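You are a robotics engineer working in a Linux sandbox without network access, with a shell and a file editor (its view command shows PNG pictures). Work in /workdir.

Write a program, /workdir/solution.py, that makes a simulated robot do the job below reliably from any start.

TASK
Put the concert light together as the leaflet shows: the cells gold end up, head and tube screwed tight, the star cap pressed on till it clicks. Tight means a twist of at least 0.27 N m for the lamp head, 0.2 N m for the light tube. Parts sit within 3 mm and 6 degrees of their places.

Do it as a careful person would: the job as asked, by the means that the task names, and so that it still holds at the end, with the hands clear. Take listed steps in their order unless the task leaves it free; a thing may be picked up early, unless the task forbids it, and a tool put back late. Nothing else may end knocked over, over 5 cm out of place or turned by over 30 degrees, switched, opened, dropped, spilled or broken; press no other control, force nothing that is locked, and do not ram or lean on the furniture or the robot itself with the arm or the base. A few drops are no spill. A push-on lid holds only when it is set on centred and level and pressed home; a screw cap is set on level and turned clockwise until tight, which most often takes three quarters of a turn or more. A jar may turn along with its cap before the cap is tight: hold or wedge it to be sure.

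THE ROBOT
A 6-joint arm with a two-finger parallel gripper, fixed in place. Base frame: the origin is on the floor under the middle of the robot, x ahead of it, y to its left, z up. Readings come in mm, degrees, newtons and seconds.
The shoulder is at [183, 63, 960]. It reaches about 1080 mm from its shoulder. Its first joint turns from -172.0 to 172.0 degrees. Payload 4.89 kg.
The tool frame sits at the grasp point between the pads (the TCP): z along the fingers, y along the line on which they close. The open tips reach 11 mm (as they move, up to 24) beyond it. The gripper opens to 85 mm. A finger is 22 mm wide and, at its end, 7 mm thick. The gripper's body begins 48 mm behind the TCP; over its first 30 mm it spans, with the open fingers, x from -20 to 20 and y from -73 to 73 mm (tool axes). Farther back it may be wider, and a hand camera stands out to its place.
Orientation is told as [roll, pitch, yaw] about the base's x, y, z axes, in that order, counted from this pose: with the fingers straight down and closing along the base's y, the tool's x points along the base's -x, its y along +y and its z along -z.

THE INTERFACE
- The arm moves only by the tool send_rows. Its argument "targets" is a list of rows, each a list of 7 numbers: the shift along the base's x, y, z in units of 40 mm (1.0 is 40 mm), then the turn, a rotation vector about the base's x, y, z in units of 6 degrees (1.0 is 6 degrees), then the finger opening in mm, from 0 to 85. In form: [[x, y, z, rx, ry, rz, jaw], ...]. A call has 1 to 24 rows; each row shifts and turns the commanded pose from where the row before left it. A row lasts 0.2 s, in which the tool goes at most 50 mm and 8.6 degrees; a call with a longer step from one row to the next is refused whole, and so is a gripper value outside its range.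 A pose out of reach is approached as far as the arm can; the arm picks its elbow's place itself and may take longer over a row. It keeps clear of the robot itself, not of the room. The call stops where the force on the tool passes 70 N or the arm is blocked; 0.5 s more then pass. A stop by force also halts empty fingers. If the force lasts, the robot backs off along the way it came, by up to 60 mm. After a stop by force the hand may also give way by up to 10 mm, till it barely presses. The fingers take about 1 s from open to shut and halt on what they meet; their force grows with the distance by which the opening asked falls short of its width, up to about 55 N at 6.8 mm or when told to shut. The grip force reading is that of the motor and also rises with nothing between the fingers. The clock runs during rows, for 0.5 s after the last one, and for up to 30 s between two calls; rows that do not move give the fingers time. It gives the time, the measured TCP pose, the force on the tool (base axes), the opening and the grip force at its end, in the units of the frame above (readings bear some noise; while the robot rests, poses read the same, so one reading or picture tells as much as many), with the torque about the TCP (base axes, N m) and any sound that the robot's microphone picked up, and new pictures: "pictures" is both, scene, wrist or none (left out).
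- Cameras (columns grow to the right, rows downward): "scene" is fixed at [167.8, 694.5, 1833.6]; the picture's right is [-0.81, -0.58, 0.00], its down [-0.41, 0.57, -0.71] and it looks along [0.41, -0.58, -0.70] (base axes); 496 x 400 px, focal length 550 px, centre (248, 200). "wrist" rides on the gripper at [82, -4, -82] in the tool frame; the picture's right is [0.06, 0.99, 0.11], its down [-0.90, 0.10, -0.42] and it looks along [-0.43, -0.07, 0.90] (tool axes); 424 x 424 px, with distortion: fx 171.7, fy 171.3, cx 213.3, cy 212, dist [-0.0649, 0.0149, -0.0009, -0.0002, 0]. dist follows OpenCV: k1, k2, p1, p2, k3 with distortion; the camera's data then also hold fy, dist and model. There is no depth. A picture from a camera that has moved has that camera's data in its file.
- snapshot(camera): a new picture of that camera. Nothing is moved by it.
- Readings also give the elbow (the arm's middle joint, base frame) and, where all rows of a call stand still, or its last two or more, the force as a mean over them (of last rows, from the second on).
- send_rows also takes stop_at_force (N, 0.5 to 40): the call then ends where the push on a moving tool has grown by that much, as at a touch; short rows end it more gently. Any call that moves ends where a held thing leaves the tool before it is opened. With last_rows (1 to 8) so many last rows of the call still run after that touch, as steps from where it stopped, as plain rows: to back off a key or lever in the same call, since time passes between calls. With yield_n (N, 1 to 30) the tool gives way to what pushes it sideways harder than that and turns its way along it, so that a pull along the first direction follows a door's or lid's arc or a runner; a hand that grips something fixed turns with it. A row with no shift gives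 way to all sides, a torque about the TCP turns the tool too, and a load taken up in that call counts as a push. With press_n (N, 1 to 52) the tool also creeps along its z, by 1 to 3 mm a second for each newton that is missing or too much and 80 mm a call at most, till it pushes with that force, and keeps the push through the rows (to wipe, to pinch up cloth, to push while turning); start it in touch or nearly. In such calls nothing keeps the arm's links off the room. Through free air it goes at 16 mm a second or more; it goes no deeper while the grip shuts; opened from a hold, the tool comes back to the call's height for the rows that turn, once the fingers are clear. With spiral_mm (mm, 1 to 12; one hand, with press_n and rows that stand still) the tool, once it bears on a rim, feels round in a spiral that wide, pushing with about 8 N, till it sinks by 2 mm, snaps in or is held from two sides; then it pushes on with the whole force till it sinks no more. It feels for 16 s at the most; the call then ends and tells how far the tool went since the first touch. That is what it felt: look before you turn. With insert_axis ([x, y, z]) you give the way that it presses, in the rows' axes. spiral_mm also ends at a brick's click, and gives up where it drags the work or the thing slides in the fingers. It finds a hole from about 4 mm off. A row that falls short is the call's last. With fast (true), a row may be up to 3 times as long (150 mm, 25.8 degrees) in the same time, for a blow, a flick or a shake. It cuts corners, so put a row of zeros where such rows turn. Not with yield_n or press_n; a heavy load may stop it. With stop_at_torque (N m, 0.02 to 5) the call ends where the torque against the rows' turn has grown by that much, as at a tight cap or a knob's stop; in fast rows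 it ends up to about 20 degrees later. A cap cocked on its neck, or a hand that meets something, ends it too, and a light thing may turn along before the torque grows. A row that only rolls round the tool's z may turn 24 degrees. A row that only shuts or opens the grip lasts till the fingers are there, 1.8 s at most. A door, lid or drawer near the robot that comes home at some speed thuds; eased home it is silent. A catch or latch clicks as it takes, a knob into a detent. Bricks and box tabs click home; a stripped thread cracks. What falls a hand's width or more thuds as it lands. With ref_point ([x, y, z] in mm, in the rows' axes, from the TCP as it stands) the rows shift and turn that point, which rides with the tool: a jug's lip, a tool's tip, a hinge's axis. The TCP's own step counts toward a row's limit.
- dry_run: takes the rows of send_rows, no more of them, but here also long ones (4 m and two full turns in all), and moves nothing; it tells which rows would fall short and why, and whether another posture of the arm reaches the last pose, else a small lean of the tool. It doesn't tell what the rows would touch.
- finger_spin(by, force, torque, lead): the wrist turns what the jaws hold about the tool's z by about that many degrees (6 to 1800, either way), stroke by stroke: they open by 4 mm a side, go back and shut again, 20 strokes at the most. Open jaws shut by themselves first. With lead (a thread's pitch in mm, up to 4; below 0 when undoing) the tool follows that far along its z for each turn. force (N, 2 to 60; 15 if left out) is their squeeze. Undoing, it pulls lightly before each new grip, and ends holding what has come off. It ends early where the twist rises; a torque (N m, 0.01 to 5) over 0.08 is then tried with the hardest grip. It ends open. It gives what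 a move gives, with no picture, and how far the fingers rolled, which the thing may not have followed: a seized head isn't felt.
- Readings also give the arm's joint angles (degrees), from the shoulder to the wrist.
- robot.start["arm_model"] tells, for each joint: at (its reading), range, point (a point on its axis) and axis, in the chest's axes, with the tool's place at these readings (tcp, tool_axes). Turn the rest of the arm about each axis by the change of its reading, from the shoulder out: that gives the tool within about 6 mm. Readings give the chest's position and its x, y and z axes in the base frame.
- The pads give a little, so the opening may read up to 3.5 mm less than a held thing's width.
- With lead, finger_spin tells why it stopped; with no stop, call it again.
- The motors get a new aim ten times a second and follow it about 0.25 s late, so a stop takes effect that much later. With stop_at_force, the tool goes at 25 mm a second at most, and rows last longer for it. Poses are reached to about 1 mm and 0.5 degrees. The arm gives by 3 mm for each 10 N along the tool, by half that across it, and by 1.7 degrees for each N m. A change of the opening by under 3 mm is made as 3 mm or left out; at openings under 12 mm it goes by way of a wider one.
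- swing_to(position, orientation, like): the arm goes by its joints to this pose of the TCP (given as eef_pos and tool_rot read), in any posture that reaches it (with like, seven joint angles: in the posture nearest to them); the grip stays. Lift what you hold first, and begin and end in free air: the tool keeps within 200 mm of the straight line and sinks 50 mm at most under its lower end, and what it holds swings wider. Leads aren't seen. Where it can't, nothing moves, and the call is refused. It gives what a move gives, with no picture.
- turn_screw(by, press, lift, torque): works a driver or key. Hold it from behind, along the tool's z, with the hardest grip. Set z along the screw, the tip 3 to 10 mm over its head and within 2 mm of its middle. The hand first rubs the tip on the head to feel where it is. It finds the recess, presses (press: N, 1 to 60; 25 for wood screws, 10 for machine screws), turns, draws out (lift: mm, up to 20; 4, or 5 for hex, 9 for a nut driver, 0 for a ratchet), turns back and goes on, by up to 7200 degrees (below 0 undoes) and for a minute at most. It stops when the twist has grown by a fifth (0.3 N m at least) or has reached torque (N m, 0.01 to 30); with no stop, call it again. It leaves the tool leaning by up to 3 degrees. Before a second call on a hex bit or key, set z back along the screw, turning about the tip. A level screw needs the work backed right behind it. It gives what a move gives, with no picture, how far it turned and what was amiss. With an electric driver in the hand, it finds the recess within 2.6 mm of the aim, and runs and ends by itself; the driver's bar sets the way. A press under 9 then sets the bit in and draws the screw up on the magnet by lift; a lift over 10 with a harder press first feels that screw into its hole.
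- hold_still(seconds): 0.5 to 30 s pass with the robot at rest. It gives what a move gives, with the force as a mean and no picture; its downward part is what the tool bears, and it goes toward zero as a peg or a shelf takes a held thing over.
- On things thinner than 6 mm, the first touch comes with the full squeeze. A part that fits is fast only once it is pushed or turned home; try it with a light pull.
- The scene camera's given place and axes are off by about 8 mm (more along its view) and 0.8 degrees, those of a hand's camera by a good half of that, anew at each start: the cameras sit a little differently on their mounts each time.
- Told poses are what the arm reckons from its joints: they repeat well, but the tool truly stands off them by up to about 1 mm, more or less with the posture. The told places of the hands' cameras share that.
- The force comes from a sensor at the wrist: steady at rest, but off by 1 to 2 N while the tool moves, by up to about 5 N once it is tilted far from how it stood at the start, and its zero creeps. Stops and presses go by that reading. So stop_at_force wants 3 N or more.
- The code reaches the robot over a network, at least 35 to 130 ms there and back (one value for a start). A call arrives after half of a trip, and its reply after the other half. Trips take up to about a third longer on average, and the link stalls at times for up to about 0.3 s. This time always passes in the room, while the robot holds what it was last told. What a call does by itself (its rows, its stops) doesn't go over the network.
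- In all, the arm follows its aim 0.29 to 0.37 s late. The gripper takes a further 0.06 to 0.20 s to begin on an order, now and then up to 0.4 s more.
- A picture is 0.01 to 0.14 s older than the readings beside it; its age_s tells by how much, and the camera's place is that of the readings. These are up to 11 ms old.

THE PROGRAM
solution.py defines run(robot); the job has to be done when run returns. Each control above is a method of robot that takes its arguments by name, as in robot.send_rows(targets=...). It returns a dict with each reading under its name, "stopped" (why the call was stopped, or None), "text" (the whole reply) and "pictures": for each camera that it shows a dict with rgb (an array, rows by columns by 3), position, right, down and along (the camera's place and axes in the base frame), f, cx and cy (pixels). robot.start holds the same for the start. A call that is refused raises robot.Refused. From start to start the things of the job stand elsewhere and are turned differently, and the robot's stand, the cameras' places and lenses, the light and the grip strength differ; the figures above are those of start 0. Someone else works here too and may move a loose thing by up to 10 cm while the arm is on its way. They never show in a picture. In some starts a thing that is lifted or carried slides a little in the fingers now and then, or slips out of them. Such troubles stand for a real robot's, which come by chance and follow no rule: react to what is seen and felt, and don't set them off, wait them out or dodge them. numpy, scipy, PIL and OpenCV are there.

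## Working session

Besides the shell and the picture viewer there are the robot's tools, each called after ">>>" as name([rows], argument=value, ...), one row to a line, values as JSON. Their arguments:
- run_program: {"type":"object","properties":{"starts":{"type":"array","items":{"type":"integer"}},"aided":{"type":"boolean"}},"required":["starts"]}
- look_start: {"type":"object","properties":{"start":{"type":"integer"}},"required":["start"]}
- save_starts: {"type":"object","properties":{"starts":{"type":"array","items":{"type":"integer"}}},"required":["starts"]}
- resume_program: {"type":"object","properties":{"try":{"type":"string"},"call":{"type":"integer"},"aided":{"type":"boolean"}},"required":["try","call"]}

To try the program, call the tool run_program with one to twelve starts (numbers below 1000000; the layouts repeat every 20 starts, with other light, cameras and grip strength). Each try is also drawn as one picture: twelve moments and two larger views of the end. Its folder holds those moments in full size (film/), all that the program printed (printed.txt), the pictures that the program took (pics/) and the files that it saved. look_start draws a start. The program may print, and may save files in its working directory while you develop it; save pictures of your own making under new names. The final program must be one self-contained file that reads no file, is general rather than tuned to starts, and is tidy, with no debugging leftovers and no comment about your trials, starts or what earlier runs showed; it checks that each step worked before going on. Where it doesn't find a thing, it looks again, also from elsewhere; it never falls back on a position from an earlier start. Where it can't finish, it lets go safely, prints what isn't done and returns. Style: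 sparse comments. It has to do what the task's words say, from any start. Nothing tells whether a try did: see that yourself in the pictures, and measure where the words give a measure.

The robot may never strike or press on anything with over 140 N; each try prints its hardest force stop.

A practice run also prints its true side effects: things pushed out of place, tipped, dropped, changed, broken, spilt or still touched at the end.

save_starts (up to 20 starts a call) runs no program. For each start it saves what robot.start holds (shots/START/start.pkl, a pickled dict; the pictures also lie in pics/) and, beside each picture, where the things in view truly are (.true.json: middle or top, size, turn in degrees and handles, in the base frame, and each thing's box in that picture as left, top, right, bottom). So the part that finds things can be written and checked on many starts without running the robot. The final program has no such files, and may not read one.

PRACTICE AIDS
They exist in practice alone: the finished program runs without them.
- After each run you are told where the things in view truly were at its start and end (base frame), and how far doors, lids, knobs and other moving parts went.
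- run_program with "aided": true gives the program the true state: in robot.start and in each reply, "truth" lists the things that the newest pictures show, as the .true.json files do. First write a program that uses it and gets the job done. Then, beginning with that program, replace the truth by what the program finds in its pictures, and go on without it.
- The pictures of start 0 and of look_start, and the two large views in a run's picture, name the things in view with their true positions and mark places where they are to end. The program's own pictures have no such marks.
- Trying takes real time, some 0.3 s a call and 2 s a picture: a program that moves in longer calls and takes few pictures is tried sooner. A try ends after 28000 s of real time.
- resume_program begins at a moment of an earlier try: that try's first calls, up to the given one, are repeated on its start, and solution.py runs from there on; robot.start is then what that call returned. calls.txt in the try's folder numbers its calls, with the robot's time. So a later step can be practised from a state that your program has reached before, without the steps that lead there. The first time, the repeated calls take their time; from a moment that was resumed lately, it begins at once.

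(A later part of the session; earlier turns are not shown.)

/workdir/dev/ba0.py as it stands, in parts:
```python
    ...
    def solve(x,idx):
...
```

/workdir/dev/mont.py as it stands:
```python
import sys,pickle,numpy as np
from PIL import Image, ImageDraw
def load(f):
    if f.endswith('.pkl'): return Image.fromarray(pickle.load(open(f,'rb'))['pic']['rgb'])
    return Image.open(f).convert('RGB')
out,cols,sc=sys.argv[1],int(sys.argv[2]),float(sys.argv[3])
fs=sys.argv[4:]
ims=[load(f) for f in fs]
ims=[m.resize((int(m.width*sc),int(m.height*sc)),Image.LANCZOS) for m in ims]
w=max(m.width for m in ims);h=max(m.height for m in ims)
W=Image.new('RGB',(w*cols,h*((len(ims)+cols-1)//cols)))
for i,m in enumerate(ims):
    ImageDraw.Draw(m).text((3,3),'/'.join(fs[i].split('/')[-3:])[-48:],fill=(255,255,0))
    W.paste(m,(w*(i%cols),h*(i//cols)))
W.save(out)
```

```bash
mkdir -p /workdir/src && cd /workdir && cat > src/a_head.py <<'EOF'
"""Puts the concert light together: cells, lamp head, glitter rod, light tube, star cap.

Lengths are in mm, angles in degrees. A pose is (x, y, z, lean about x, lean about y, yaw).
"""
from dataclasses import dataclass, replace

import cv2
import numpy as np
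from numpy.linalg import norm
from scipy.optimize import least_squares
from scipy.sparse import coo_matrix
from scipy.sparse.csgraph import connected_components
from scipy.spatial import cKDTree
from scipy.spatial.transform import Rotation

UP = np.array([0.0, 0.0, 1.0])
DOWNWARD = np.diag([-1.0, 1.0, -1.0])


class Setback(Exception):
    """A step went wrong and may be tried again."""


def turn(vector):
    return Rotation.from_rotvec(np.radians(vector)).as_matrix()


def heading(angle):
    angle = np.radians(angle)
    return np.stack([np.cos(angle), np.sin(angle), 0 * angle], -1)


def bearing(vector):
    return np.degrees(np.arctan2(vector[1], vector[0]))


def wrap(angle, near=0.0, period=360.0):
    return (angle - near + period / 2) % period - period / 2 + near


def unit(vectors):
    return vectors / np.maximum(norm(vectors, axis=-1, keepdims=True), 1e-9)


def pose(point, yaw, pitch=0.0, roll=0.0):
    """A positive pitch raises the camera's side of the hand."""
    lean = pitch * heading(yaw + 90) + roll * heading(yaw)
    return np.array([*point, lean[0], lean[1], yaw], float)


def axes(q):
    return turn([q[3], q[4], 0]) @ turn(UP * q[5]) @ DOWNWARD


def shifted(q, shift=(0, 0, 0), yaw=0.0):
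    return q + np.array([*shift, 0, 0, yaw])


EOF
cat > src/b_arm.py <<'EOF'
class Arm:
    """Straight moves, touches and the arm's kinematics."""

    def __init__(self, robot):
        self.robot = robot
        self.model = {k: np.array(v, float) for k, v in robot.start["arm_model"].items()}
        self.chest = np.array(robot.start["chest position"], float)
        self.jaw = min(85.0, robot.start["opening"])
        self.read(robot.start)

    def read(self, reply):
        self.stopped, self.text = reply.get("stopped"), reply["text"]
        self.opening = reply["opening"]
        self.force, self.torque, self.joints, self.p = (
            np.array(reply[k], float) for k in ("contact_force", "torque", "joint angles", "eef_pos"))
        self.R = Rotation.from_euler("xyz", reply["tool_rot"], degrees=True).as_matrix() @ DOWNWARD
        side = np.cross(-UP, self.R[:, 2])
        lean = unit(side) * np.degrees(np.arctan2(norm(side), -self.R[2, 2]))
        yaw = wrap(bearing(-turn(-lean) @ self.R[:, 0]), self.joints[0] - self.joints[6])
        self.q = np.array([*self.p, lean[0], lean[1], yaw])
        return reply

    def send(self, steps, **options):
        rows = [[float(v) for v in (*np.divide(s[:3], 40), *np.divide(s[3:], 6), self.jaw)] for s in steps]
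        for i in range(0, len(rows), 24):
            self.read(self.robot.send_rows(targets=rows[i:i + 24], **options))
            if self.stopped:
                break
        return self.stopped

    def move(self, goal, step=40.0, swing=8.0, rest=1, **options):
        way = goal - self.q
        n = int(max(norm(way[:3]) / step, norm(way[3:]) / swing)) + 1
        path = [self.q + way * k / n for k in range(n + 1)]
        steps = [np.r_[b[:3] - a[:3], Rotation.from_matrix(axes(b) @ axes(a).T).as_rotvec(degrees=True)]
                 for a, b in zip(path, path[1:])]
        return self.send(steps + [np.zeros(6)] * rest, **options)

    def settle(self, goal, within=0.25):
        for _ in range(4):
            if norm((goal - self.q)[:2]) < within and norm((goal - self.q)[3:5]) < 0.3 and abs(goal[2] - self.p[2]) < 1:
                break
            self.move(goal, rest=2)

    def roll(self, angle, rate=20.0, **options):
        """Turns about the tool's own axis, clockwise from above where the angle is positive."""
        n = int(np.ceil(abs(angle) / rate))
        return self.send([np.r_[0, 0, 0, self.R[:, 2] * angle / n]] * n, **options)

    def grip(self, jaw):
        self.jaw = float(np.clip(jaw, 0, 85))
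        self.send([np.zeros(6)])

    def press(self, force, rows=6, **options):
        return self.send([np.zeros(6)] * rows, press_n=force, **options)

    def ease(self, zero):
        """Backs off by the arm's own give until it hardly pushes any more."""
        for _ in range(4):
            push = (self.force - zero) @ self.R
            if norm(push) < 4:
                break
            self.send([np.r_[self.R @ (push * [0.15, 0.15, 0.33]), 0, 0, 0], np.zeros(6)])

    def square(self, point):
        """The yaw that puts the last joint in the middle of its range."""
        way = (point[:3] - self.chest - self.model["point"][0])[:2]
        offset = (self.model["tcp"] - self.model["point"][0]) @ self.model["axis"][1]
        return bearing(way) - np.degrees(np.arcsin(min(1.0, offset / norm(way))))

    def chain(self, joints):
        R, t, points, spindles = np.eye(3), self.chest, [], []
        for point, axis, angle in zip(self.model["point"], self.model["axis"], joints - self.model["at"]):
            points.append(R @ point + t)
            spindles.append(R @ axis)
            R = R @ turn(axis * angle)
            t = points[-1] - R @ point
        return np.array(points), np.array(spindles), R @ self.model["tcp"] + t, R @ self.model["tool_axes"].T

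    def posture(self, q):
        """The joints' places at a pose and the least room left in their ranges, or None if out of reach."""
        first = self.square(q)
        joints = np.array([first, 10, 0, 105, 115, 90, first - q[5]])
        for _ in range(30):
            points, spindles, p, R = self.chain(joints)
            error = np.r_[(q[:3] - p) / 300, Rotation.from_matrix(axes(q) @ R.T).as_rotvec()]
            if norm(error) < 0.003:
                room = np.minimum(joints - self.model["range"][:, 0], self.model["range"][:, 1] - joints)
                room[2] = 70 - abs(joints[5] - 90)
                return points, room.min()
            J = np.r_[np.cross(spindles, p - points).T / 300, spindles.T]
            change = np.degrees(J.T @ np.linalg.solve(J @ J.T + 1e-3 * np.eye(6), error))
            joints = joints + change * min(1.0, 20 / np.abs(change).max())
        return None


EOF
cat > src/c_room.py <<'EOF'
def reach_of_tips(opening):
    return float(np.interp(opening, [0, 20, 40, 60, 85], [23.5, 23.2, 21.8, 18.5, 11]))


class Room:
    """What stands on the table, as points that the hand and arm keep away from."""

    def __init__(self, arm):
        self.arm = arm
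        self.table = None
        self.solids = {}

    def clearance(self, q, opening, ignore=(), load=None):
        R, half = axes(q), opening / 2
        boxes = [(-11, 11, half, half + 8, 8, 24), (-13, 13, half, half + 17, -16, 8),
                 (-11, 11, -half - 8, -half, 8, 24), (-13, 13, -half - 17, -half, -16, 8),
                 (-20, 20, -half - 36, half + 36, -34, -16), (-20, 20, -75, 75, -80, -34),
                 (-62, 42, -45, 45, -200, -72), (40, 112, -28, 28, -125, -64)]
        low, high = np.array(boxes)[:, 0::2], np.array(boxes)[:, 1::2]
        cloud = np.concatenate([[[0, 0, 0]]] + [v for k, v in self.solids.items() if k not in ignore])
        local = (cloud - q[:3]) @ R
        local = local[norm(local + [0, 0, 80], axis=1) < 200, None]
        gaps = [norm(np.maximum(0, np.maximum(low - local, local - high)), axis=2).min(initial=60),
                q[2] + np.minimum(low * R[2], high * R[2]).sum(1)[4:].min() - self.table]
        posture = self.arm.posture(q)
        if posture is None or posture[1] < 3:
            return -1.0
        elbow, wrist, offset = posture[0][3:6]
        centre = q[:3] - 242 * R[:, 2]
        links = np.concatenate([np.linspace(elbow, wrist, 10), np.linspace(wrist, offset, 4),
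                                np.linspace(offset, centre, 4)])
        tree = cKDTree(cloud)
        gaps += [tree.query(links)[0].min() - 62, links[:, 2].min() - 62 - self.table]
        if load is not None:
            gaps.append(tree.query(load @ R.T + q[:3])[0].min())
        return min(gaps)

    def lowest(self, poses, opening, gap, ignore=(), load=None):
        """By how much these poses have to be raised for all of them to keep that gap."""
        for rise in range(0, 400, 10):
            if all(self.clearance(shifted(q, UP * rise), opening, ignore, load) >= gap for q in poses):
                return rise
        raise Setback("found no free way for the arm")

    def travel(self, goal, jaw=None, load=None):
        """Goes up, across and down to a pose."""
        arm = self.arm
        jaw = arm.jaw if jaw is None else jaw
        start, end = arm.q.copy(), goal.copy()
        start[2] = end[2] = max(start[2], end[2])
        way = end - start
        path = np.linspace(start, end, int(norm(way[:3]) / 20 + norm(way[3:]) / 12) + 2)
        rise = self.lowest(path, max(jaw, arm.opening), 14, load=load)
        start[2] = end[2] = end[2] + rise
        legs = [start] * bool(start[2] > arm.p[2] + 3) + [end] + [goal] * bool(end[2] > goal[2] + 0.5)
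        for leg in legs:
            if leg is end:
                arm.jaw = jaw
            if arm.move(leg, step=40 if load is None else 30):
                raise Setback(f"the arm was stopped on its way ({arm.stopped})")


EOF
python3 - <<'EOF'
exec(open('/workdir/src/a_head.py').read()+open('/workdir/src/b_arm.py').read()+open('/workdir/src/c_room.py').read())
import pickle,types,time
s=pickle.load(open('/workdir/shots/0/start.pkl','rb'))
a=Arm(types.SimpleNamespace(start=s))
np.set_printoptions(precision=1,suppress=True,linewidth=150)
print(a.q,a.square(a.q),a.joints)
print(a.chain(a.joints)[2:])
t=time.time()
for q in (pose([591,-209,930],20,-55),pose([450,-352,920],-40,-55),pose([450,-352,920],-20,-55),pose([976,-250,760],0),pose([976,-250,860],0),pose([288,-584,760],0),pose([604,-430,770],113,35),pose([848,-53,770],73,35),pose([848,-53,770],0,35),pose([520,-150,1150],0,-12)):
    r=a.posture(q); print(q, r and (r[0][4:6].ravel(),r[1]))
print(time.time()-t)
EOF
grep -n erect -A1 runs/013_start12/log.txt | head -3
```

```text
[ 399.1 -367.3 1074.4    0.    -0.     0. ] -62.82042408807135 [-62.8  -0.6   0.  100.7 100.1  90.  -62.8]
(array([ 399.2, -367. , 1074.3]), array([[-1.,  0., -0.],
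       [ 0.,  1., -0.],
       [ 0., -0., -1.]]))
[ 591.  -209.   930.    18.8  -51.7   20. ] (array([ 246.5, -267.9, 1036.7,  352.2, -197.7, 1036.7]), np.float64(17.233854749153764))
[ 450.  -352.   920.   -35.4  -42.1  -40. ] (array([ 157. , -215.8,  980.1,  274.3, -167.2,  980.1]), np.float64(17.466702430296095))
[ 450.  -352.   920.   -18.8  -51.7  -20. ] (array([ 122. , -235.7,  996.9,  245.7, -207. ,  996.9]), np.float64(18.817398594103594))
[ 976. -250.  760.    0.    0.    0.] None
[ 976. -250.  860.    0.    0.    0.] None
[ 288. -584.  760.    0.    0.    0.] (array([ 147. , -505. , 1002.1,  272.4, -485.1, 1002.1]), np.float64(61.87541171120827))
[ 604.  -430.   770.   -32.2  -13.7  113. ] (array([ 400.6, -332.3,  913.7,  490.5, -242.7,  913.7]), np.float64(13.187252360840006))
[848.  -53.  770.  -33.5  10.2  73. ] (array([781.5, -40.4, 984.1, 789.8,  86.2, 984.1]), np.float64(36.065186634039065))
[848. -53. 770.   0.  35.   0.] None
[ 520. -150. 1150.   -0.  -12.    0.] (array([ 313.8, -189.4, 1370.2,  391.9,  -89.3, 1370.2]), np.float64(62.59987974514337))
0.02750253677368164
29:erect 264.4 [598.9, -418.7, 1050.9] [0.7, -55.1, 19.3] F [2.9, -3.0, -4.8] T [0.41, -0.25, 0.33] o 33.5 65.2 []
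30-[-67.0, 18.9, 0.0, 98.3, 121.4, 35.0, -84.5]
31:  truth erect [('light tube', [609.0, -415.0, 1039.0], 109.0, 0, [985.0, 1093.0])]
```

```bash
cd /workdir && cat > src/d_part.py <<'EOF'
# length, radius, and how far above the foot the finger tips end, at scale 1
SIZES = {"cell": (44.0, 5.2, 32.5), "rod": (95.0, 7.9, 72.0), "head": (44.0, 19.0, 9.0),
         "tube": (108.0, 16.7, 76.0), "cap": (18.0, 17.0, 7.5), "grip": (90.0, 17.0, 0.0)}


@dataclass
class Part:
    kind: str
    foot: np.ndarray
    axis: np.ndarray
    scale: float
    spin: float = 0.0

    @property
    def length(self):
        return SIZES[self.kind][0] * self.scale

    @property
    def radius(self):
        return SIZES[self.kind][1] * self.scale

    @property
    def top(self):
        return self.foot + self.axis * self.length

    @property
    def middle(self):
        return self.foot + self.axis * self.length / 2

    def basis(self):
        u = unit(np.cross([0, 1, 0] if abs(self.axis[2]) > 0.5 else UP, self.axis))
        return u, np.cross(self.axis, u)

    def hull(self):
        ring = heading(np.arange(0, 360, 20))[:, :2] @ np.array(self.basis()) * self.radius
        return (np.linspace(self.foot, self.top, int(self.length / 7) + 2)[:, None] + ring).reshape(-1, 3)

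    def carried(self, R, p):
        return replace(self, foot=R @ self.foot + p, axis=R @ self.axis)


EOF
cat > dev/stub.py <<'EOF'
NAMES = {'cell': 'slim cell', 'rod': 'glitter rod', 'head': 'lamp head', 'tube': 'light tube', 'cap': 'star cap', 'grip': 'light grip'}

class Sight:
    def __init__(self, arm, room):
        self.arm, self.room = arm, room
        self.known = {}
        self.cells = []
        self.scale = 1.0
        self.note(arm.robot.start)
    def note(self, r):
        self.last = r.get('truth') or []
        for t in self.last:
            self.known[t['name']] = t
    def look(self, tag='v'):
        r = self.arm.robot.snapshot(camera='wrist')
        self.note(r)
    def part(self, kind, t=None):
        t = t or self.known[NAMES[kind]]
        c = np.array(t['centre'])
        lying = (t['tilt'] < 45) if False else (t['foot_top_z'][1] - t['foot_top_z'][0] < 0.6 * SIZES[kind][0] if kind in ('tube', 'rod', 'cell') else t['tilt'] > 45)
        axis = heading(t['yaw'] - 90) if lying else UP
        if not lying: c[2] = (c[2] + sum(t['foot_top_z'])) / 3
        return Part(kind, c - axis * SIZES[kind][0] * self.scale / 2, axis, self.scale, t['yaw'] + 90)
    def chart(self):
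        S = self.room.solids
        for k in ('rod', 'head', 'tube', 'cap', 'grip'):
            S[k] = self.part(k).hull()
        t = self.known['leaflet']
        u, v = heading(t['yaw']), heading(t['yaw'] + 90)
        a, b = np.meshgrid(np.linspace(-.5, .5, 45), np.linspace(-.5, .5, 35))
        S['leaflet'] = np.array(t['centre']) + a.reshape(-1, 1) * u * t['size'][0] + b.reshape(-1, 1) * (v * t['size'][1] + UP * t['size'][2])
        t = self.known['cell holder']
        u, v = heading(t['yaw']), heading(t['yaw'] + 90)
        a, b = np.meshgrid(np.linspace(-.5, .5, 20), np.linspace(-.5, .5, 7))
        S['rack'] = np.array(t['centre']) + a.reshape(-1, 1) * u * t['size'][0] + b.reshape(-1, 1) * v * t['size'][1] + UP * 11
        g = self.part('grip')
        S['block'] = np.concatenate([g.foot + heading(np.arange(0, 360, 10)) * 50 + UP * h for h in (10, 28)])
    def survey(self):
        for p in ([520, -150, 1150], [600, -400, 1120], [620, 80, 1120]):
            self.room.travel(pose(p, 0, -12), 85); self.arm.send([np.zeros(6)]); self.look()
        self.scale = (max(self.known['light tube']['size']) + max(self.known['glitter rod']['size']) + max(self.known['light grip']['size'])) / (108 + 95 + 90)
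        self.room.table = self.known['star cap']['foot_top_z'][0]
        self.chart()
        self.cells = sorted([t for t in self.last if t['name'] == 'slim cell'], key=lambda t: -t['centre'][1])
        for i, t in enumerate(self.cells): self.room.solids[f'cell {i + 1}'] = self.part('cell', t).hull()
        g = self.part('grip').top
        y = self.arm.square(g)
        h = heading(y); s = heading(y + 90)
        for d, yaw, pitch, roll in ((-90 * h + 50 * UP, 0, -30, 0), (-30 * h + 80 * UP + 80 * s, -10, -10, -22), (20 * h + 80 * UP, 0, 18, 0), (-30 * h + 80 * UP - 80 * s, 10, -10, 22)):
            q = pose(g + d, y + yaw, pitch, roll)
            q[2] += self.room.lowest([q], 85, 20)
            self.room.travel(q); self.arm.send([np.zeros(6)]); self.look()
    def circle(self, top):
        spot = top + UP * 50
        while (self.arm.posture(pose(spot + UP * 60, 0)) or [0, 0])[1] < 15:
            spot = spot - 10 * heading(bearing(spot))
        y = self.arm.square(spot)
        poses = [pose(spot, y + a) for a in ((-110, 0, 110) if self.arm.q[5] < y else (110, 0, -110))]
        rise = self.room.lowest(np.linspace(poses[0], poses[2], 12), 85, 16)
        for q in poses:
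            self.room.travel(shifted(q, UP * rise), 85); self.arm.send([np.zeros(6)]); self.look()
    def find(self, name):
        kind = name.split()[0]
        for _ in range(3):
            p = self.part(kind, self.cells[int(name[-1]) - 1] if kind == 'cell' else None)
            self.circle(p.middle + UP * (p.length / 2 if p.axis[2] > .5 else p.radius))
            n = self.again(name, p)
            if n is not None and norm(n.foot - p.foot) < 15:
                self.chart()
                return n
        raise Setback('not found')
    def again(self, name, p):
        c = [t for t in self.last if t['name'] == NAMES[p.kind]]
        if not c: return None
        t = min(c, key=lambda t: norm(t['centre'] - p.middle))
        if p.kind == 'cell': self.cells[int(name[-1]) - 1] = t
        n = self.part(p.kind, t)
        if norm(n.foot - p.foot) > 2: log('MOVED', name, p.foot, n.foot)
        return n
    def still_there(self, name, p):
        self.look()
        n = self.again(name, p)
        return n is not None and norm(n.foot - p.foot) < 2
    def measure(self, kind):
        p = self.part(kind)
        self.circle(p.top)
        self.chart()
        return self.part(kind)
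    def in_hand(self, held):
        self.look()
        w = held.carried(self.arm.R, self.arm.p)
        c = [t for t in self.last if t['name'] == NAMES[held.kind]]
        if not c:
            log('  in hand: unseen'); return held
        t = min(c, key=lambda t: norm(t['centre'] - w.middle))
        d = (t['centre'] - w.middle) @ self.arm.R
        log('  in hand', held.kind, d, 'tilt', t['tilt'], 'SLID' if norm(d) > 1.8 else '')
        return replace(held, foot=held.foot + d * [1, 0, 1]) if norm(d) > 1.8 else held


EOF
cat > src/g_job.py <<'EOF'
class Job:
    def __init__(self, robot):
        self.arm = Arm(robot)
        self.room = Room(self.arm)
        self.room.table = 740.0
        self.sight = Sight(self.arm, self.room)

    def grasps(self, part):
        """Candidate poses, each with its cost."""
        square, reach = self.arm.square(part.foot), reach_of_tips(2 * part.radius)
        if part.axis[2] > 0.5:
            for pitch in (0, -12, -22):
                for offset in range(-150, 151, 15):
                    q = pose(part.foot, square + offset, pitch)
                    tips = SIZES[part.kind][2] * part.scale + 11 * abs(np.sin(np.radians(pitch)))
                    yield shifted(q, UP * tips - reach * axes(q)[:, 2]), abs(offset) / 40 + abs(pitch)
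            return
        along = {"tube": 0.55, "rod": 0.7, "cell": 0.8}.get(part.kind, 0.5) * part.length
        for pitch in (35, 45, 25):
            q = pose(part.foot + part.axis * along, wrap(bearing(part.axis), square), pitch)
            beyond = min(9.0, (part.radius - 1.5 - 11 * np.sin(np.radians(pitch))) / np.cos(np.radians(pitch)))
            yield shifted(q, (beyond - reach) * axes(q)[:, 2]), abs(pitch - 36) / 5

    def best(self, candidates, width, name):
        options = []
        for q, cost in candidates:
            for spare in (20, 10):
                gap = min(self.room.clearance(shifted(q, UP * z), width + spare, [name]) for z in (0, 30, 60))
                if gap > 2.5:
                    options.append((min(gap, 14) + spare / 3 - cost, q, width + spare))
        return max(options, key=lambda o: o[0])[1:] if options else None

    def take(self, name):
        arm, room = self.arm, self.room
        part = self.sight.find(name)
        choice = self.best(self.grasps(part), 2 * part.radius, name)
        if choice is None:
            raise Setback(f"no room to grasp the {name}")
        q, jaw = choice
        above = max(part.hull()[:, 2]) + 34 - q[2]
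        room.travel(shifted(q, UP * above), jaw)
        arm.settle(shifted(q, UP * above))
        if not self.sight.still_there(name, part):
            raise Setback(f"the {name} has moved")
        if arm.move(q, step=5, stop_at_force=6):
            arm.move(shifted(arm.q, UP * above))
            raise Setback(f"the fingers met something by the {name}")
        arm.settle(q)
        if not self.sight.still_there(name, part):
            arm.move(shifted(arm.q, UP * above))
            raise Setback(f"the {name} has moved")
        arm.grip(2 * part.radius - 7)
        held = part.carried(arm.R.T, -arm.R.T @ arm.p)
        held = replace(held, foot=held.foot * [1, 0, 1], axis=unit(held.axis * [1, 0, 1]))
        held = self.sight.in_hand(held)
        del room.solids[name]
        if arm.move(shifted(arm.q, UP * 30), step=8) or arm.move(shifted(arm.q, UP * 40), step=20):
            raise Setback(f"could not lift the {name} ({arm.stopped})")
        return self.sight.in_hand(held)

    def standing(self, held, foot, yaw):
        """The pose in which the held part stands upright with its foot at that point."""
        q = pose(foot, yaw, np.degrees(np.arctan2(held.axis[0], -held.axis[2])))
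        return shifted(q, -axes(q) @ held.foot)

    def insert(self, held, mouth, depth, over):
        arm, room = self.arm, self.room
        square = arm.square(mouth)
        yaws = square + np.arange(-90, 91, 15)
        score = [min(20, *(room.clearance(self.standing(held, mouth + UP * z, y), 2 * held.radius + 16, ["grip", "head", "rod", "tube"])
                           for z in (-depth, over))) - abs(y - square - 15) / 30 for y in yaws]
        yaw = yaws[np.argmax(score)]
        room.travel(self.standing(held, mouth + UP * (over + 20), yaw), load=held.hull())
        arm.settle(self.standing(held, mouth + UP * (over + 20), yaw), 1)
        held = self.sight.in_hand(held)
        for z in (over + 8, over + 3):
            arm.move(self.standing(held, mouth + UP * z, yaw), step=4, rest=2)
        arm.settle(self.standing(held, mouth + UP * (over + 3), yaw))
        held = self.sight.in_hand(held)
        if over:
            arm.move(self.standing(held, mouth + UP * 3, yaw), step=5, stop_at_force=6)
            arm.settle(self.standing(held, mouth + UP * 3, yaw))
        for offset in [np.zeros(3)] + [r * heading(yaw + a) for r in (0.8, 1.6) for a in (0, 180, 90, 270, 45, 225, 135, 315)]:
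            if offset.any():
                arm.move(shifted(arm.q, UP * 3))
                arm.settle(self.standing(held, mouth + offset + UP * 3, yaw))
            arm.move(self.standing(held, mouth + offset - UP * (depth + 3 * (held.kind != "cell")), yaw), step=2.5, stop_at_force=5)
            sunk = mouth[2] - held.carried(arm.R, arm.p).foot[2]
            log('  sunk', held.kind, round(sunk, 1), 'of', round(depth, 1), 'off', (held.carried(arm.R, arm.p).foot - mouth)[:2])
            if sunk > depth - 3:
                self.sight.in_hand(held)
                return held
        raise Setback(f"the {held.kind} did not go into its seat")

    def release(self, held, spare=16):
        arm = self.arm
        arm.grip(2 * held.radius + spare)
        if arm.R[2, 2] > -0.9:
            arm.move(shifted(arm.q, -60 * arm.R[:, 2]))
        else:
            arm.move(shifted(arm.q, UP * 35))

    def push(self, top, force):
        arm = self.arm
        q = pose(top + UP * 23.5, arm.q[5])
        self.room.travel(shifted(q, UP * 22), 0)
        arm.grip(0)
        arm.move(shifted(q, -UP * 6), step=3, stop_at_force=5)
        heard = arm.text
        log('  touch at', round(arm.p[2] - q[2], 1))
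        arm.press(force, 8)
        heard += arm.text
        log('  pressed to', round(arm.p[2] - q[2], 1))
        arm.move(shifted(q, UP * 30))
        return heard

    def fit_cell(self, k):
        grip = self.sight.measure("grip")
        self.spin = wrap(grip.spin, getattr(self, 'spin', grip.spin), 120)
        mouth = grip.top + 7.5 * grip.scale * heading(self.spin + 120 * k)
        held = self.insert(self.take(f"cell {k + 1}"), mouth, 15 * grip.scale, 12 * bool(k))
        self.release(held, 6)
        self.push(mouth + UP * 12 * grip.scale, 15)

    def regrip(self, part, yaw):
        arm = self.arm
        q = pose(part.foot + UP * (SIZES[part.kind][2] * part.scale + reach_of_tips(2 * part.radius)), yaw)
        if norm(arm.p - q[:3]) < 15 and norm(arm.q[3:5]) < 3:
            arm.grip(2 * part.radius + 14)
            if abs(arm.q[5] - yaw) > 1: arm.roll(arm.q[5] - yaw)
        else:
            self.room.travel(pose(part.top + UP * 38, yaw), 2 * part.radius + 22)
            arm.move(q, step=5, stop_at_force=6)
        arm.settle(q)
        zero = arm.force, arm.torque
        arm.grip(0)
        return zero

    def screw(self, part, twist):
        arm = self.arm
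        start = arm.square(part.foot) + 150
        turned = 0
        for stroke in range(7):
            zero = self.regrip(part, start)
            arm.press(35)
            z = arm.p[2]
            stopped = arm.roll(300, 15, press_n=35, stop_at_torque=0.15)
            turned += start - arm.q[5]
            log('  stroke', part.kind, round(turned), z, round(z - arm.p[2], 1), 'tw', round(-(arm.torque - zero[1]) @ arm.R[:, 2], 2), bool(stopped), rel(arm, part.kind))
            arm.ease(zero[0])
            if stopped:
                break
        zero = self.regrip(part, start)
        home = arm.q.copy()
        pivot = np.array([*part.foot[:2], self.room.table + 18])
        side = unit(arm.R[:, 1] * [1, 1, 0])
        lever = arm.p[2] - pivot[2]
        for limit in twist:
            need = (600 + 800 * limit) / lever
            for _ in range(20):
                if -(arm.force - zero[0]) @ unit(side - arm.R[:, 2] * (side @ arm.R[:, 2])) > need or norm(arm.q[3:5]) > 10:
                    break
                arm.send([np.r_[0, 0, 0, np.cross(UP, side) * 0.7], np.zeros(6)], ref_point=list(pivot - arm.p))
            arm.press(40)
            y = arm.q[5]
            t0 = -(arm.torque - zero[1]) @ arm.R[:, 2]
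            stopped = arm.roll(min(72, 168 - arm.joints[6]), 3, press_n=40, stop_at_torque=max(0.05, limit - t0))
            log('  tighten', limit, 'lean', round(norm(arm.q[3:5]), 1), 'F', ((arm.force - zero[0]) @ arm.R).round(), 'turned', round(y - arm.q[5]), 'tw', round(t0, 2), round(-(arm.torque - zero[1]) @ arm.R[:, 2], 2), bool(stopped), rel(arm, part.kind))
            if arm.joints[6] > 160: break
        arm.ease(zero[0])
        arm.move(pose(home[:3], arm.q[5]), step=4)
        arm.ease(zero[0])
        arm.grip(2 * part.radius + 20)
        arm.move(shifted(arm.q, UP * 50))

    def fit_head(self):
        grip = self.sight.measure("grip")
        held = self.insert(self.take("head"), grip.top, 8 * grip.scale, 13)
        head = Part("head", grip.top - UP * 9 * grip.scale, UP, grip.scale)
        if norm(self.arm.q[3:5]) > 3:
            self.release(held)
        self.room.solids["head"] = head.hull()
        self.screw(head, HEAD_T)

    def fit_rod(self):
        head = self.sight.measure("head")
        held = self.insert(self.take("rod"), head.top, 10 * head.scale, 0)
        self.release(held, 12)
        rod = Part("rod", head.top - UP * 10 * head.scale, UP, head.scale)
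        self.room.solids["rod"] = rod.hull()
        self.push(rod.top, 15)

    def fit_tube(self):
        head = self.sight.measure("head")
        held = self.insert(self.take("tube"), head.top, 6 * head.scale, 86 * head.scale)
        self.release(held)
        tube = Part("tube", head.top - UP * 7 * head.scale, UP, head.scale)
        self.room.solids["tube"] = tube.hull()
        self.screw(tube, TUBE_T)

    def fit_cap(self):
        tube = self.sight.measure("tube")
        held = self.insert(self.take("cap"), tube.top, 5 * tube.scale, 0)
        self.release(held)
        cap = Part("cap", tube.top - UP * 5 * tube.scale, UP, tube.scale)
        self.room.solids["cap"] = cap.hull()
        log('  SNAP', 'snap' in self.push(cap.top, 52))
        self.sight.measure("cap")


HEAD_T = (0.3, 0.45, 0.6, 0.6, 0.6)
TUBE_T = (0.3, 0.5, 0.5)

def run(robot):
    job = Job(robot)
    job.sight.survey()
    for step in [lambda k=k: job.fit_cell(k) for k in range(3)] + [job.fit_head, job.fit_rod, job.fit_tube, job.fit_cap]:
        for attempt in range(3):
            try:
                step()
                break
            except Setback as e:
                log('SETBACK', e)
                if 'moved' not in str(e):
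                    job.sight.look()
                    robot.hold_still(seconds=2)
                    job.sight.look()
                    print('gave up:', e)
                    return
    job.room.travel(pose([400, -150, 1150], 0))
EOF
cat > dev/hooks.py <<'EOF'

# ---- development hooks ----
import pickle as _pk, sys as _sys, time as _time, traceback as _tb
np.set_printoptions(precision=2, suppress=True, linewidth=200)
_LOG = open('log.txt', 'w'); _CALLS = open('moves.txt', 'w')
def log(*a):
    print(f'[{_Spy.n}]', *a, file=_LOG, flush=True)
def rel(arm, kind):
    names = {'head': ('lamp head', 'light grip'), 'tube': ('light tube', 'lamp head')}[kind]
    T = {t['name']: t for t in arm.robot._r.snapshot(camera='wrist').get('truth') or []}
    _Spy.n += 1
    if not all(n in T for n in names): return 'rel ?'
    return 'rel %d low %d' % (wrap(T[names[0]]['yaw'] - T[names[1]]['yaw']), T[names[1]]['yaw'])
class _Spy:
    n = 0
    def __init__(s, r):
        s._r = r; s.start = r.start; s.Refused = r.Refused; s.last = r.start; s.k = 0
    def __getattr__(s, name):
        f = getattr(s._r, name)
        def call(**kw):
            r = f(**kw); _Spy.n += 1
            st = [fr.name for fr in _tb.extract_stack() if fr.filename == _tb.extract_stack()[-1].filename or True]
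            st = [n for n in st[st.index('run') + 2:-1] if n not in ('send', 'look', '<lambda>', '<listcomp>')]
            if 'eef_pos' in r:
                s.last = r
                extra = [l[:90] for l in r['text'].split('\n') if l.split(':')[0] not in ('time', 'eef_pos', 'tool_rot', 'contact_force', 'torque', 'opening', 'grasp_force', 'joint angles', 'elbow', 'chest position', 'chest axes', 'mean force', "joints allow a turn about the tool's z of")]
                print(_Spy.n, '.'.join(st), r['time'], r['eef_pos'], r['tool_rot'], 'F', r['contact_force'], 'T', r['torque'], 'o', r['opening'], extra or '', file=_CALLS, flush=True)
                for l in extra:
                    if l.startswith('heard'): log('   ', l)
            if 'wrist' in (r.get('pictures') or {}):
                _pk.dump(dict(pic=r['pictures']['wrist'], p=np.array(s.last['eef_pos']), R=Rotation.from_euler('xyz', s.last['tool_rot'], degrees=True).as_matrix() @ DOWNWARD,
                              truth=r.get('truth'), opening=s.last['opening'], stack=st, call=_Spy.n), open(f"{s.k:03d}_{'.'.join(st[:3])}.pkl", 'wb'))
                s.k += 1
                _Spy.truth = r.get('truth')
            return r
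        return call
_run = run
def run(robot):
    t = _time.process_time()
    try:
        _run(_Spy(robot))
    finally:
        log('cpu', round(_time.process_time() - t))
EOF
cat src/a_head.py src/b_arm.py src/c_room.py src/d_part.py dev/stub.py src/g_job.py dev/hooks.py > solution.py; python3 -m pyflakes solution.py 2>/dev/null | head; python3 -c "import ast;ast.parse(open('solution.py').read())"
```

```text
(no output)
```

>>> run_program(starts=[12,0], aided=true)

```text
start 12: the program ran to its end; ended at 994 s after 676 calls; force stops 0; side effects: none; picture: runs/029_start12/film.png
truly, at the start (base frame, mm): slim cell middle [456.0, -14.0, 773.0], turned 72.0 degrees; slim cell middle [460.0, -54.0, 773.0], turned 126.0 degrees; slim cell middle [464.0, -94.0, 773.0], turned 56.0 degrees; glitter rod middle [469.0, -135.0, 798.0], turned -21.0 degrees; lamp head middle [561.0, -347.0, 769.0], turned -147.0 degrees; light tube middle [604.0, -430.0, 763.0], turned -157.0 degrees; star cap middle [488.0, -517.0, 756.0], turned 3.0 degrees; cell holder middle [462.0, -74.0, 758.0], turned -84.0 degrees; leaflet middle [757.0, -179.0, 871.0], turned -89.0 degrees
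truly, at the end (base frame, mm): glitter rod middle [591.0, -209.0, 910.0], turned -5.0 degrees; lamp head middle [591.0, -209.0, 851.0], turned -149.0 degrees; light tube middle [591.0, -209.0, 917.0], turned 54.0 degrees; star cap middle [591.0, -209.0, 974.0], turned 45.0 degrees; cell holder middle [462.0, -74.0, 758.0], turned -84.0 degrees; light grip middle [591.0, -209.0, 796.0], turned -100.0 degrees

start 0: the program crashed; ended at 13 s after 11 calls; force stops 0; side effects: none; picture: runs/029_start0/film.png
truly, at the start (base frame, mm): slim cell middle [778.0, 282.0, 763.0], turned 41.0 degrees; slim cell middle [772.0, 243.0, 763.0], turned 15.0 degrees; slim cell middle [766.0, 203.0, 763.0], turned 86.0 degrees; glitter rod middle [760.0, 161.0, 788.0], turned -38.0 degrees; lamp head middle [698.0, -162.0, 758.0], turned -120.0 degrees; light tube middle [848.0, -53.0, 753.0], turned 163.0 degrees; star cap middle [976.0, -250.0, 745.0], turned 147.0 degrees
truly, at the end (base frame, mm): slim cell middle [778.0, 282.0, 763.0], turned 41.0 degrees; slim cell middle [772.0, 243.0, 763.0], turned 15.0 degrees; slim cell middle [766.0, 203.0, 763.0], turned 86.0 degrees; glitter rod middle [760.0, 161.0, 788.0], turned -38.0 degrees; lamp head middle [698.0, -162.0, 758.0], turned -120.0 degrees; light tube middle [848.0, -53.0, 753.0], turned 163.0 degrees; star cap middle [976.0, -250.0, 745.0], turned 147.0 degrees; light grip middle [707.0, -39.0, 786.0], turned -78.0 degrees; cell holder middle [769.0, 223.0, 747.0], turned -99.0 degrees
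Traceback (most recent call last):
  File "solution.py", line 628, in run
    _run(_Spy(robot))
    ~~~~^^^^^^^^^^^^^
  File "solution.py", line 573, in run
    job.sight.survey()
    ~~~~~~~~~~~~~~~~^^
  File "solution.py", line 300, in survey
    self.chart()
    ~~~~~~~~~~^^
  File "solution.py", line 285, in chart
    t = self.known['leaflet']
        ~~~~~~~~~~^^^^^^^^^^^
KeyError: 'leaflet'
```

```bash
cd /workdir; grep -v "in hand" runs/029_start12/log.txt; python3 dev/mont.py /tmp/m.png 4 1.0 shots/0/pics/000_scene.png runs/029_start0/00*.pkl
```

```text
[73]   sunk cell 14.9 of 15.0 off [ 0.37 -0.29]
[80]   touch at 0.0
[81]   pressed to 0.1
[136]   sunk cell 15.6 of 15.0 off [0.15 0.43]
[143]   touch at 0.1
[144]   pressed to -0.1
[197]   sunk cell 15.3 of 15.0 off [0.28 0.5 ]
[204]   touch at 0.2
[205]   pressed to -0.2
[257]   sunk head 0.2 of 8.0 off [ 1.08 -0.77]
[263]   sunk head 0.3 of 8.0 off [0.83 0.08]
[267]   sunk head 0.4 of 8.0 off [-0.37 -0.42]
[273]   sunk head 0.3 of 8.0 off [1.07 0.62]
[279]   sunk head 0.3 of 8.0 off [-0.63 -0.78]
[285]   sunk head 0.5 of 8.0 off [ 1.57 -0.08]
[291]   sunk head 0.3 of 8.0 off [-0.83 -0.28]
[297]   sunk head 0.2 of 8.0 off [-0.02 -0.24]
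[303]   sunk head 0.3 of 8.0 off [ 0.58 -1.14]
[309]   sunk head 0.5 of 8.0 off [ 1.48 -0.54]
[314]   sunk head 0.2 of 8.0 off [-1.43 -0.11]
[320]   sunk head 0.3 of 8.0 off [0.35 0.83]
[326]   sunk head 7.6 of 8.0 off [-0.39 -1.11]
[335]   stroke head 300 862.6 1.3 tw 0.05 False rel 31 low -91
[347]   stroke head 600 862.8 1.3 tw 0.03 False rel 94 low -94
[359]   stroke head 900 862.3 1.6 tw 0.04 False rel 156 low -96
[371]   stroke head 1103 862.4 0.5 tw -0.05 True rel -42 low -99
[391]   tighten 0.3 lean 5.9 F [-2. -2. -4.] turned 2 tw -0.04 -0.23 True rel -45 low -97
[397]   tighten 0.45 lean 6.8 F [-6. -2. -4.] turned 6 tw -0.31 -0.23 True rel -49 low -99
[403]   tighten 0.6 lean 7.1 F [-8. -0. -5.] turned 1 tw -0.04 -0.32 True rel -49 low -99
[409]   tighten 0.6 lean 7.3 F [-7. -4. -4.] turned 1 tw -0.09 -0.2 True rel -49 low -99
[415]   tighten 0.6 lean 7.3 F [-7. -0. -3.] turned 1 tw -0.04 -0.03 True rel -49 low -99
[462]   sunk rod 10.7 of 10.0 off [-0.03 -0.  ]
[469]   touch at -0.4
[470]   pressed to -0.5
[520]   sunk tube 5.0 of 6.0 off [ 0.01 -0.28]
[534]   stroke tube 300 964.2 1.5 tw 0.03 False rel -79 low -150
[547]   stroke tube 600 963.7 1.3 tw 0.01 False rel -18 low -151
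[558]   stroke tube 900 963.2 1.3 tw 0.04 False rel 43 low -152
[570]   stroke tube 1096 964.0 0.5 tw -0.02 True rel -159 low -145
[589]   tighten 0.3 lean 5.7 F [-1. -2. -4.] turned 1 tw -0.07 -0.17 True rel -158 low -147
[595]   tighten 0.5 lean 7.1 F [-1. -4. -4.] turned 2 tw -0.01 -0.19 True rel -158 low -148
[599]   tighten 0.5 lean 7.1 F [-2. -3. -3.] turned 2 tw 0.03 -0.2 True rel -157 low -149
[655]   sunk cap 4.5 of 5.0 off [ 0.05 -0.69]
[662]   touch at 0.2
[663]     heard: snap
[663]   pressed to -2.0
[664]   SNAP True
[676] cpu 8
```

View /tmp/m.png

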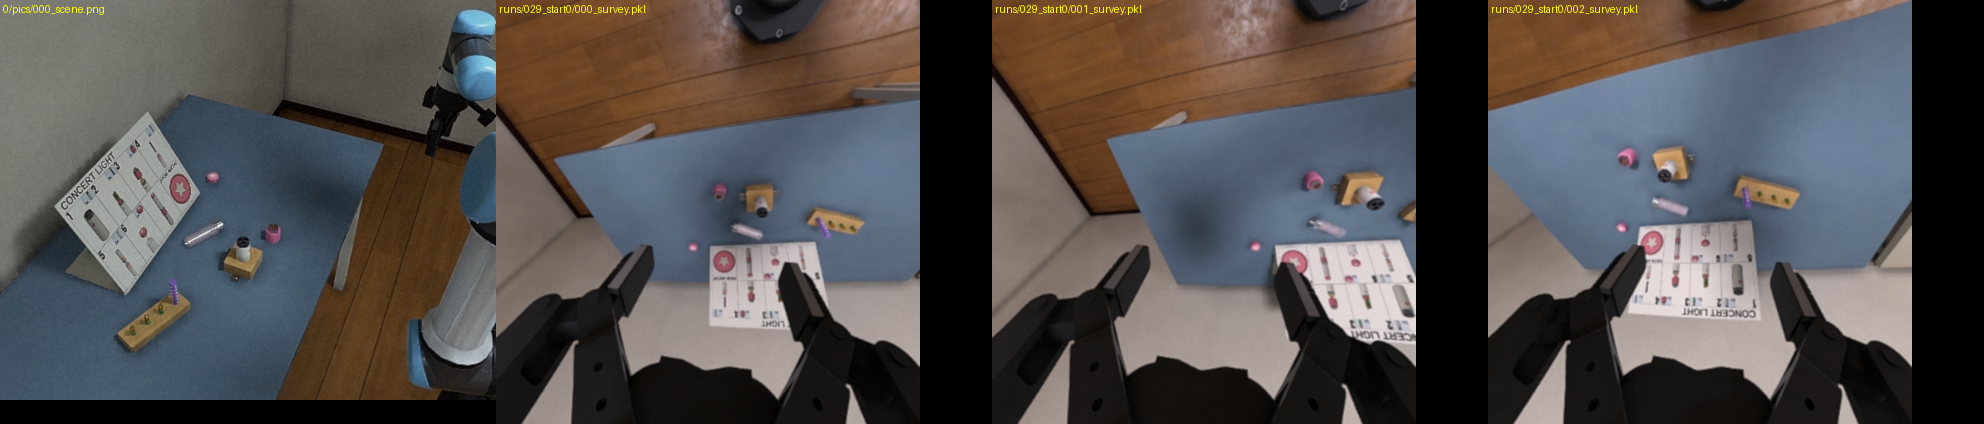

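```bash
cd /workdir && awk '$1>=248 && $1<=268 || $1>=368 && $1<=405' runs/029_start12/moves.txt | cut -c1-190 | sed 's/fit_head.//'
```

```text
248 insert.settle.move 353.8 [591.2, -208.3, 889.0] [-0.1, -0.2, -20.1] F [0.2, 0.4, -1.2] T [-0.05, 0.02, -0.01] o 37.1 
249 insert.settle.move 355.2 [592.2, -208.9, 889.1] [0.4, -0.2, -20.1] F [0.2, 0.0, -1.4] T [0.01, 0.02, 0.0] o 37.1 
250 insert.settle.move 356.6 [591.7, -209.7, 888.1] [-0.1, -0.2, -20.1] F [0.7, 0.3, -0.9] T [-0.04, 0.09, -0.01] o 37.1 
252 insert.move 358.3 [591.3, -208.5, 875.5] [-0.1, -0.2, -20.1] F [-0.2, -0.5, 0.4] T [0.07, -0.02, 0.01] o 37.1 
253 insert.settle.move 359.7 [592.1, -209.0, 875.3] [-0.1, -0.2, -19.6] F [-0.4, 0.5, -0.1] T [-0.07, -0.04, -0.01] o 37.1 
254 insert.settle.move 361.1 [591.6, -208.6, 875.9] [-0.1, -0.2, -20.1] F [0.1, -0.1, -0.7] T [0.01, 0.0, -0.01] o 37.1 
255 insert.settle.move 362.5 [591.6, -208.6, 875.9] [-0.1, -0.2, -20.1] F [-0.1, -0.3, -0.8] T [0.03, -0.02, -0.01] o 37.1 
256 insert.settle.move 363.8 [591.6, -208.7, 875.8] [0.4, -0.2, -20.1] F [-0.1, 0.3, -0.9] T [-0.05, -0.03, -0.01] o 37.1 
257 insert.move 365.2 [592.8, -209.9, 872.4] [0.4, -0.2, -20.1] F [-0.2, 0.0, 1.1] T [0.0, -0.02, 0.0] o 37.1 ['stopped in row 4: the force on the tool changed by as much as was ask
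258 insert.move 366.4 [592.4, -209.7, 875.4] [0.4, -0.2, -20.1] F [-0.2, -0.1, 0.0] T [0.02, -0.04, -0.01] o 37.1 
259 insert.settle.move 367.8 [592.2, -208.6, 875.3] [-0.4, -0.2, -19.7] F [0.1, 0.1, -0.8] T [-0.02, 0.0, 0.0] o 37.1 
260 insert.settle.move 369.2 [593.0, -209.1, 876.0] [0.1, -0.2, -20.2] F [-0.2, -0.1, -1.2] T [0.01, -0.03, -0.01] o 37.1 
261 insert.settle.move 370.6 [592.0, -209.5, 875.4] [0.1, -0.2, -19.7] F [-0.3, -0.6, -1.0] T [0.08, -0.05, -0.01] o 37.1 
262 insert.settle.move 372.0 [592.1, -209.6, 875.3] [0.1, -0.2, -20.2] F [-0.3, -0.3, -0.5] T [0.03, -0.05, 0.0] o 37.1 
263 insert.move 373.5 [592.6, -208.9, 872.3] [0.1, -0.2, -20.2] F [-0.1, 0.1, 1.3] T [-0.02, -0.02, -0.01] o 37.1 ['stopped in row 4: the force on the tool changed by as much as was
264 insert.move 374.7 [592.6, -209.1, 875.2] [0.1, -0.2, -20.2] F [0.4, -0.2, -1.0] T [0.03, 0.06, -0.02] o 37.1 
265 insert.settle.move 376.1 [591.2, -208.6, 875.2] [-0.4, -0.2, -19.7] F [-0.2, -0.5, -1.2] T [0.08, -0.03, -0.01] o 37.1 
266 insert.settle.move 377.5 [591.0, -208.6, 876.2] [0.1, -0.2, -20.2] F [0.1, -0.1, -0.6] T [0.02, 0.01, 0.0] o 37.1 
267 insert.move 379.0 [591.4, -209.4, 872.2] [0.1, -0.2, -20.2] F [-0.8, 0.0, 0.4] T [0.0, -0.11, 0.0] o 37.1 ['stopped in row 5: the force on the tool changed by as much as was ask
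268 insert.move 380.2 [590.3, -208.7, 875.2] [0.1, -0.2, -20.2] F [-0.5, 0.5, -0.6] T [-0.07, -0.08, -0.01] o 37.1 
368 screw.regrip.grip 534.2 [592.0, -208.8, 862.7] [0.1, -0.1, 114.6] F [-0.6, -0.5, -0.2] T [0.08, -0.1, 0.01] o 37.4 
369 screw.press 536.2 [592.0, -209.4, 862.4] [0.0, -0.2, 114.6] F [-4.8, 2.5, 34.0] T [0.33, 0.19, 0.03] o 37.4 
370 screw.roll 539.9 [592.2, -210.2, 861.9] [-0.4, -0.2, -87.8] F [-2.0, -1.1, 3.2] T [-0.07, 0.08, -0.04] o 37.4 ['stopped in row 16: the torque grew by the amount asked; the comma
372 screw.regrip.grip 541.3 [592.4, -209.1, 861.4] [-0.3, -0.1, -86.1] F [-0.2, -0.3, -0.5] T [0.04, -0.02, -0.01] o 52.6 
373 screw.regrip.roll 544.3 [592.4, -209.2, 861.4] [0.5, 0.1, 114.9] F [0.4, -0.3, -0.5] T [0.03, 0.05, 0.0] o 52.6 
374 screw.regrip.settle.move 545.7 [592.5, -209.1, 862.4] [-0.2, 0.1, 114.8] F [0.0, 0.4, -0.2] T [-0.06, 0.0, -0.01] o 52.6 
375 screw.regrip.settle.move 547.1 [591.4, -208.9, 863.1] [-0.2, 0.1, 115.3] F [-0.3, 0.1, -0.6] T [-0.01, -0.05, -0.02] o 52.6 
376 screw.regrip.settle.move 548.5 [592.3, -209.4, 863.4] [0.2, -0.3, 114.8] F [0.3, -0.7, -0.9] T [0.08, 0.04, -0.01] o 52.6 
377 screw.regrip.settle.move 549.9 [592.4, -209.6, 862.2] [-0.2, 0.1, 115.3] F [-0.7, -0.1, -0.4] T [0.02, -0.1, -0.01] o 52.6 
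378 screw.regrip.grip 551.7 [591.4, -209.0, 862.7] [-0.2, 0.1, 115.3] F [-0.4, 0.1, 0.4] T [-0.03, -0.05, -0.01] o 37.4 
379 screw 552.8 [590.4, -209.6, 862.7] [-0.8, 0.1, 115.3] F [-0.4, 0.7, -0.1] T [-0.04, 0.03, -0.01] o 37.4 
380 screw 554.0 [589.2, -210.0, 862.6] [-1.6, 0.1, 115.3] F [0.2, 0.8, 0.2] T [-0.04, 0.0, 0.0] o 37.4 
381 screw 555.2 [588.4, -210.6, 862.7] [-2.2, -0.1, 115.3] F [-1.1, 1.4, 1.9] T [0.04, 0.04, -0.02] o 37.4 
382 screw 556.4 [587.4, -211.2, 862.7] [-2.7, -0.2, 115.4] F [0.0, 2.3, 2.4] T [0.1, 0.29, 0.02] o 37.4 
383 screw 557.6 [586.2, -211.5, 863.2] [-3.5, -0.1, 115.1] F [-0.8, 2.1, 2.8] T [0.12, 0.21, -0.01] o 37.4 
384 screw 558.7 [585.2, -211.8, 863.1] [-4.1, -0.1, 115.1] F [-1.5, 1.9, 3.4] T [0.01, 0.13, -0.02] o 37.4 
385 screw 559.9 [583.8, -212.1, 863.2] [-4.8, 0.0, 115.1] F [-0.1, 1.7, 2.8] T [0.03, 0.23, -0.01] o 37.4 
386 screw 561.1 [583.4, -212.7, 863.2] [-5.2, -0.2, 115.1] F [0.0, 2.2, 3.0] T [0.1, 0.19, 0.02] o 37.4 
387 screw 562.3 [583.5, -212.9, 863.2] [-5.3, -0.3, 115.1] F [6.5, 2.5, 3.8] T [0.04, 0.74, -0.03] o 37.4 
388 screw 563.5 [583.4, -213.2, 863.1] [-5.5, -0.3, 115.0] F [10.8, 4.3, 3.7] T [-0.12, 1.02, -0.13] o 37.4 
389 screw.press 565.5 [582.7, -213.9, 862.9] [-6.2, 0.2, 115.1] F [-4.4, 4.0, 39.0] T [0.04, 0.78, -0.01] o 37.4 
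390 screw.roll 566.6 [583.8, -214.2, 863.1] [-5.9, 0.0, 113.3] F [-0.4, 1.9, 4.1] T [0.01, 0.23, -0.23] o 37.4 ['stopped in row 3: the torque grew by the amount asked; the commanded
392 screw 567.9 [583.6, -214.2, 863.2] [-6.0, 0.1, 113.4] F [6.3, 2.4, 2.6] T [-0.04, 0.62, -0.32] o 37.4 
393 screw 569.1 [583.5, -214.7, 863.1] [-6.3, -0.1, 113.4] F [7.3, 2.7, 2.6] T [-0.11, 0.77, -0.31] o 37.4 
394 screw 570.2 [583.4, -214.9, 862.9] [-6.4, -0.3, 113.5] F [8.7, 4.2, 2.9] T [-0.1, 1.02, -0.31] o 37.4 
395 screw.press 572.2 [583.3, -214.4, 862.6] [-6.8, 0.4, 113.5] F [-2.9, 9.9, 39.6] T [-0.26, 1.16, -0.3] o 37.4 
396 screw.roll 573.7 [583.5, -214.3, 862.5] [-6.8, 0.7, 107.2] F [-0.5, 5.9, 3.4] T [-0.3, 0.13, -0.27] o 37.4 ['stopped in row 4: the torque grew by the amount asked; the commanded
398 screw 575.0 [582.8, -214.4, 862.6] [-7.2, 0.7, 107.7] F [0.8, 7.2, 2.2] T [-0.42, 0.33, -0.11] o 37.4 
399 screw 576.2 [583.2, -215.3, 862.6] [-7.2, 0.0, 107.6] F [7.4, 7.5, 1.8] T [-0.35, 0.85, -0.15] o 37.4 
400 screw 577.4 [583.2, -215.7, 862.6] [-7.3, -0.2, 107.7] F [9.8, 7.7, 2.0] T [-0.34, 1.17, -0.07] o 37.4 
401 screw.press 579.4 [583.3, -215.9, 862.4] [-7.4, -0.3, 107.8] F [-4.7, 8.5, 41.7] T [-0.04, 1.43, 0.01] o 37.4 
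402 screw.roll 580.5 [583.5, -214.6, 862.3] [-7.1, 0.1, 106.5] F [-3.1, 7.7, 4.3] T [-0.03, 0.1, -0.33] o 37.4 ['stopped in row 3: the torque grew by the amount asked; the commanded
404 screw 581.9 [583.0, -214.6, 862.3] [-7.4, 0.1, 107.0] F [-1.2, 6.9, 3.3] T [-0.06, 0.22, -0.02] o 37.4 
405 screw 583.1 [583.3, -215.1, 862.2] [-7.4, -0.2, 107.0] F [6.7, 6.8, 3.0] T [-0.04, 0.83, -0.07] o 37.4 
```

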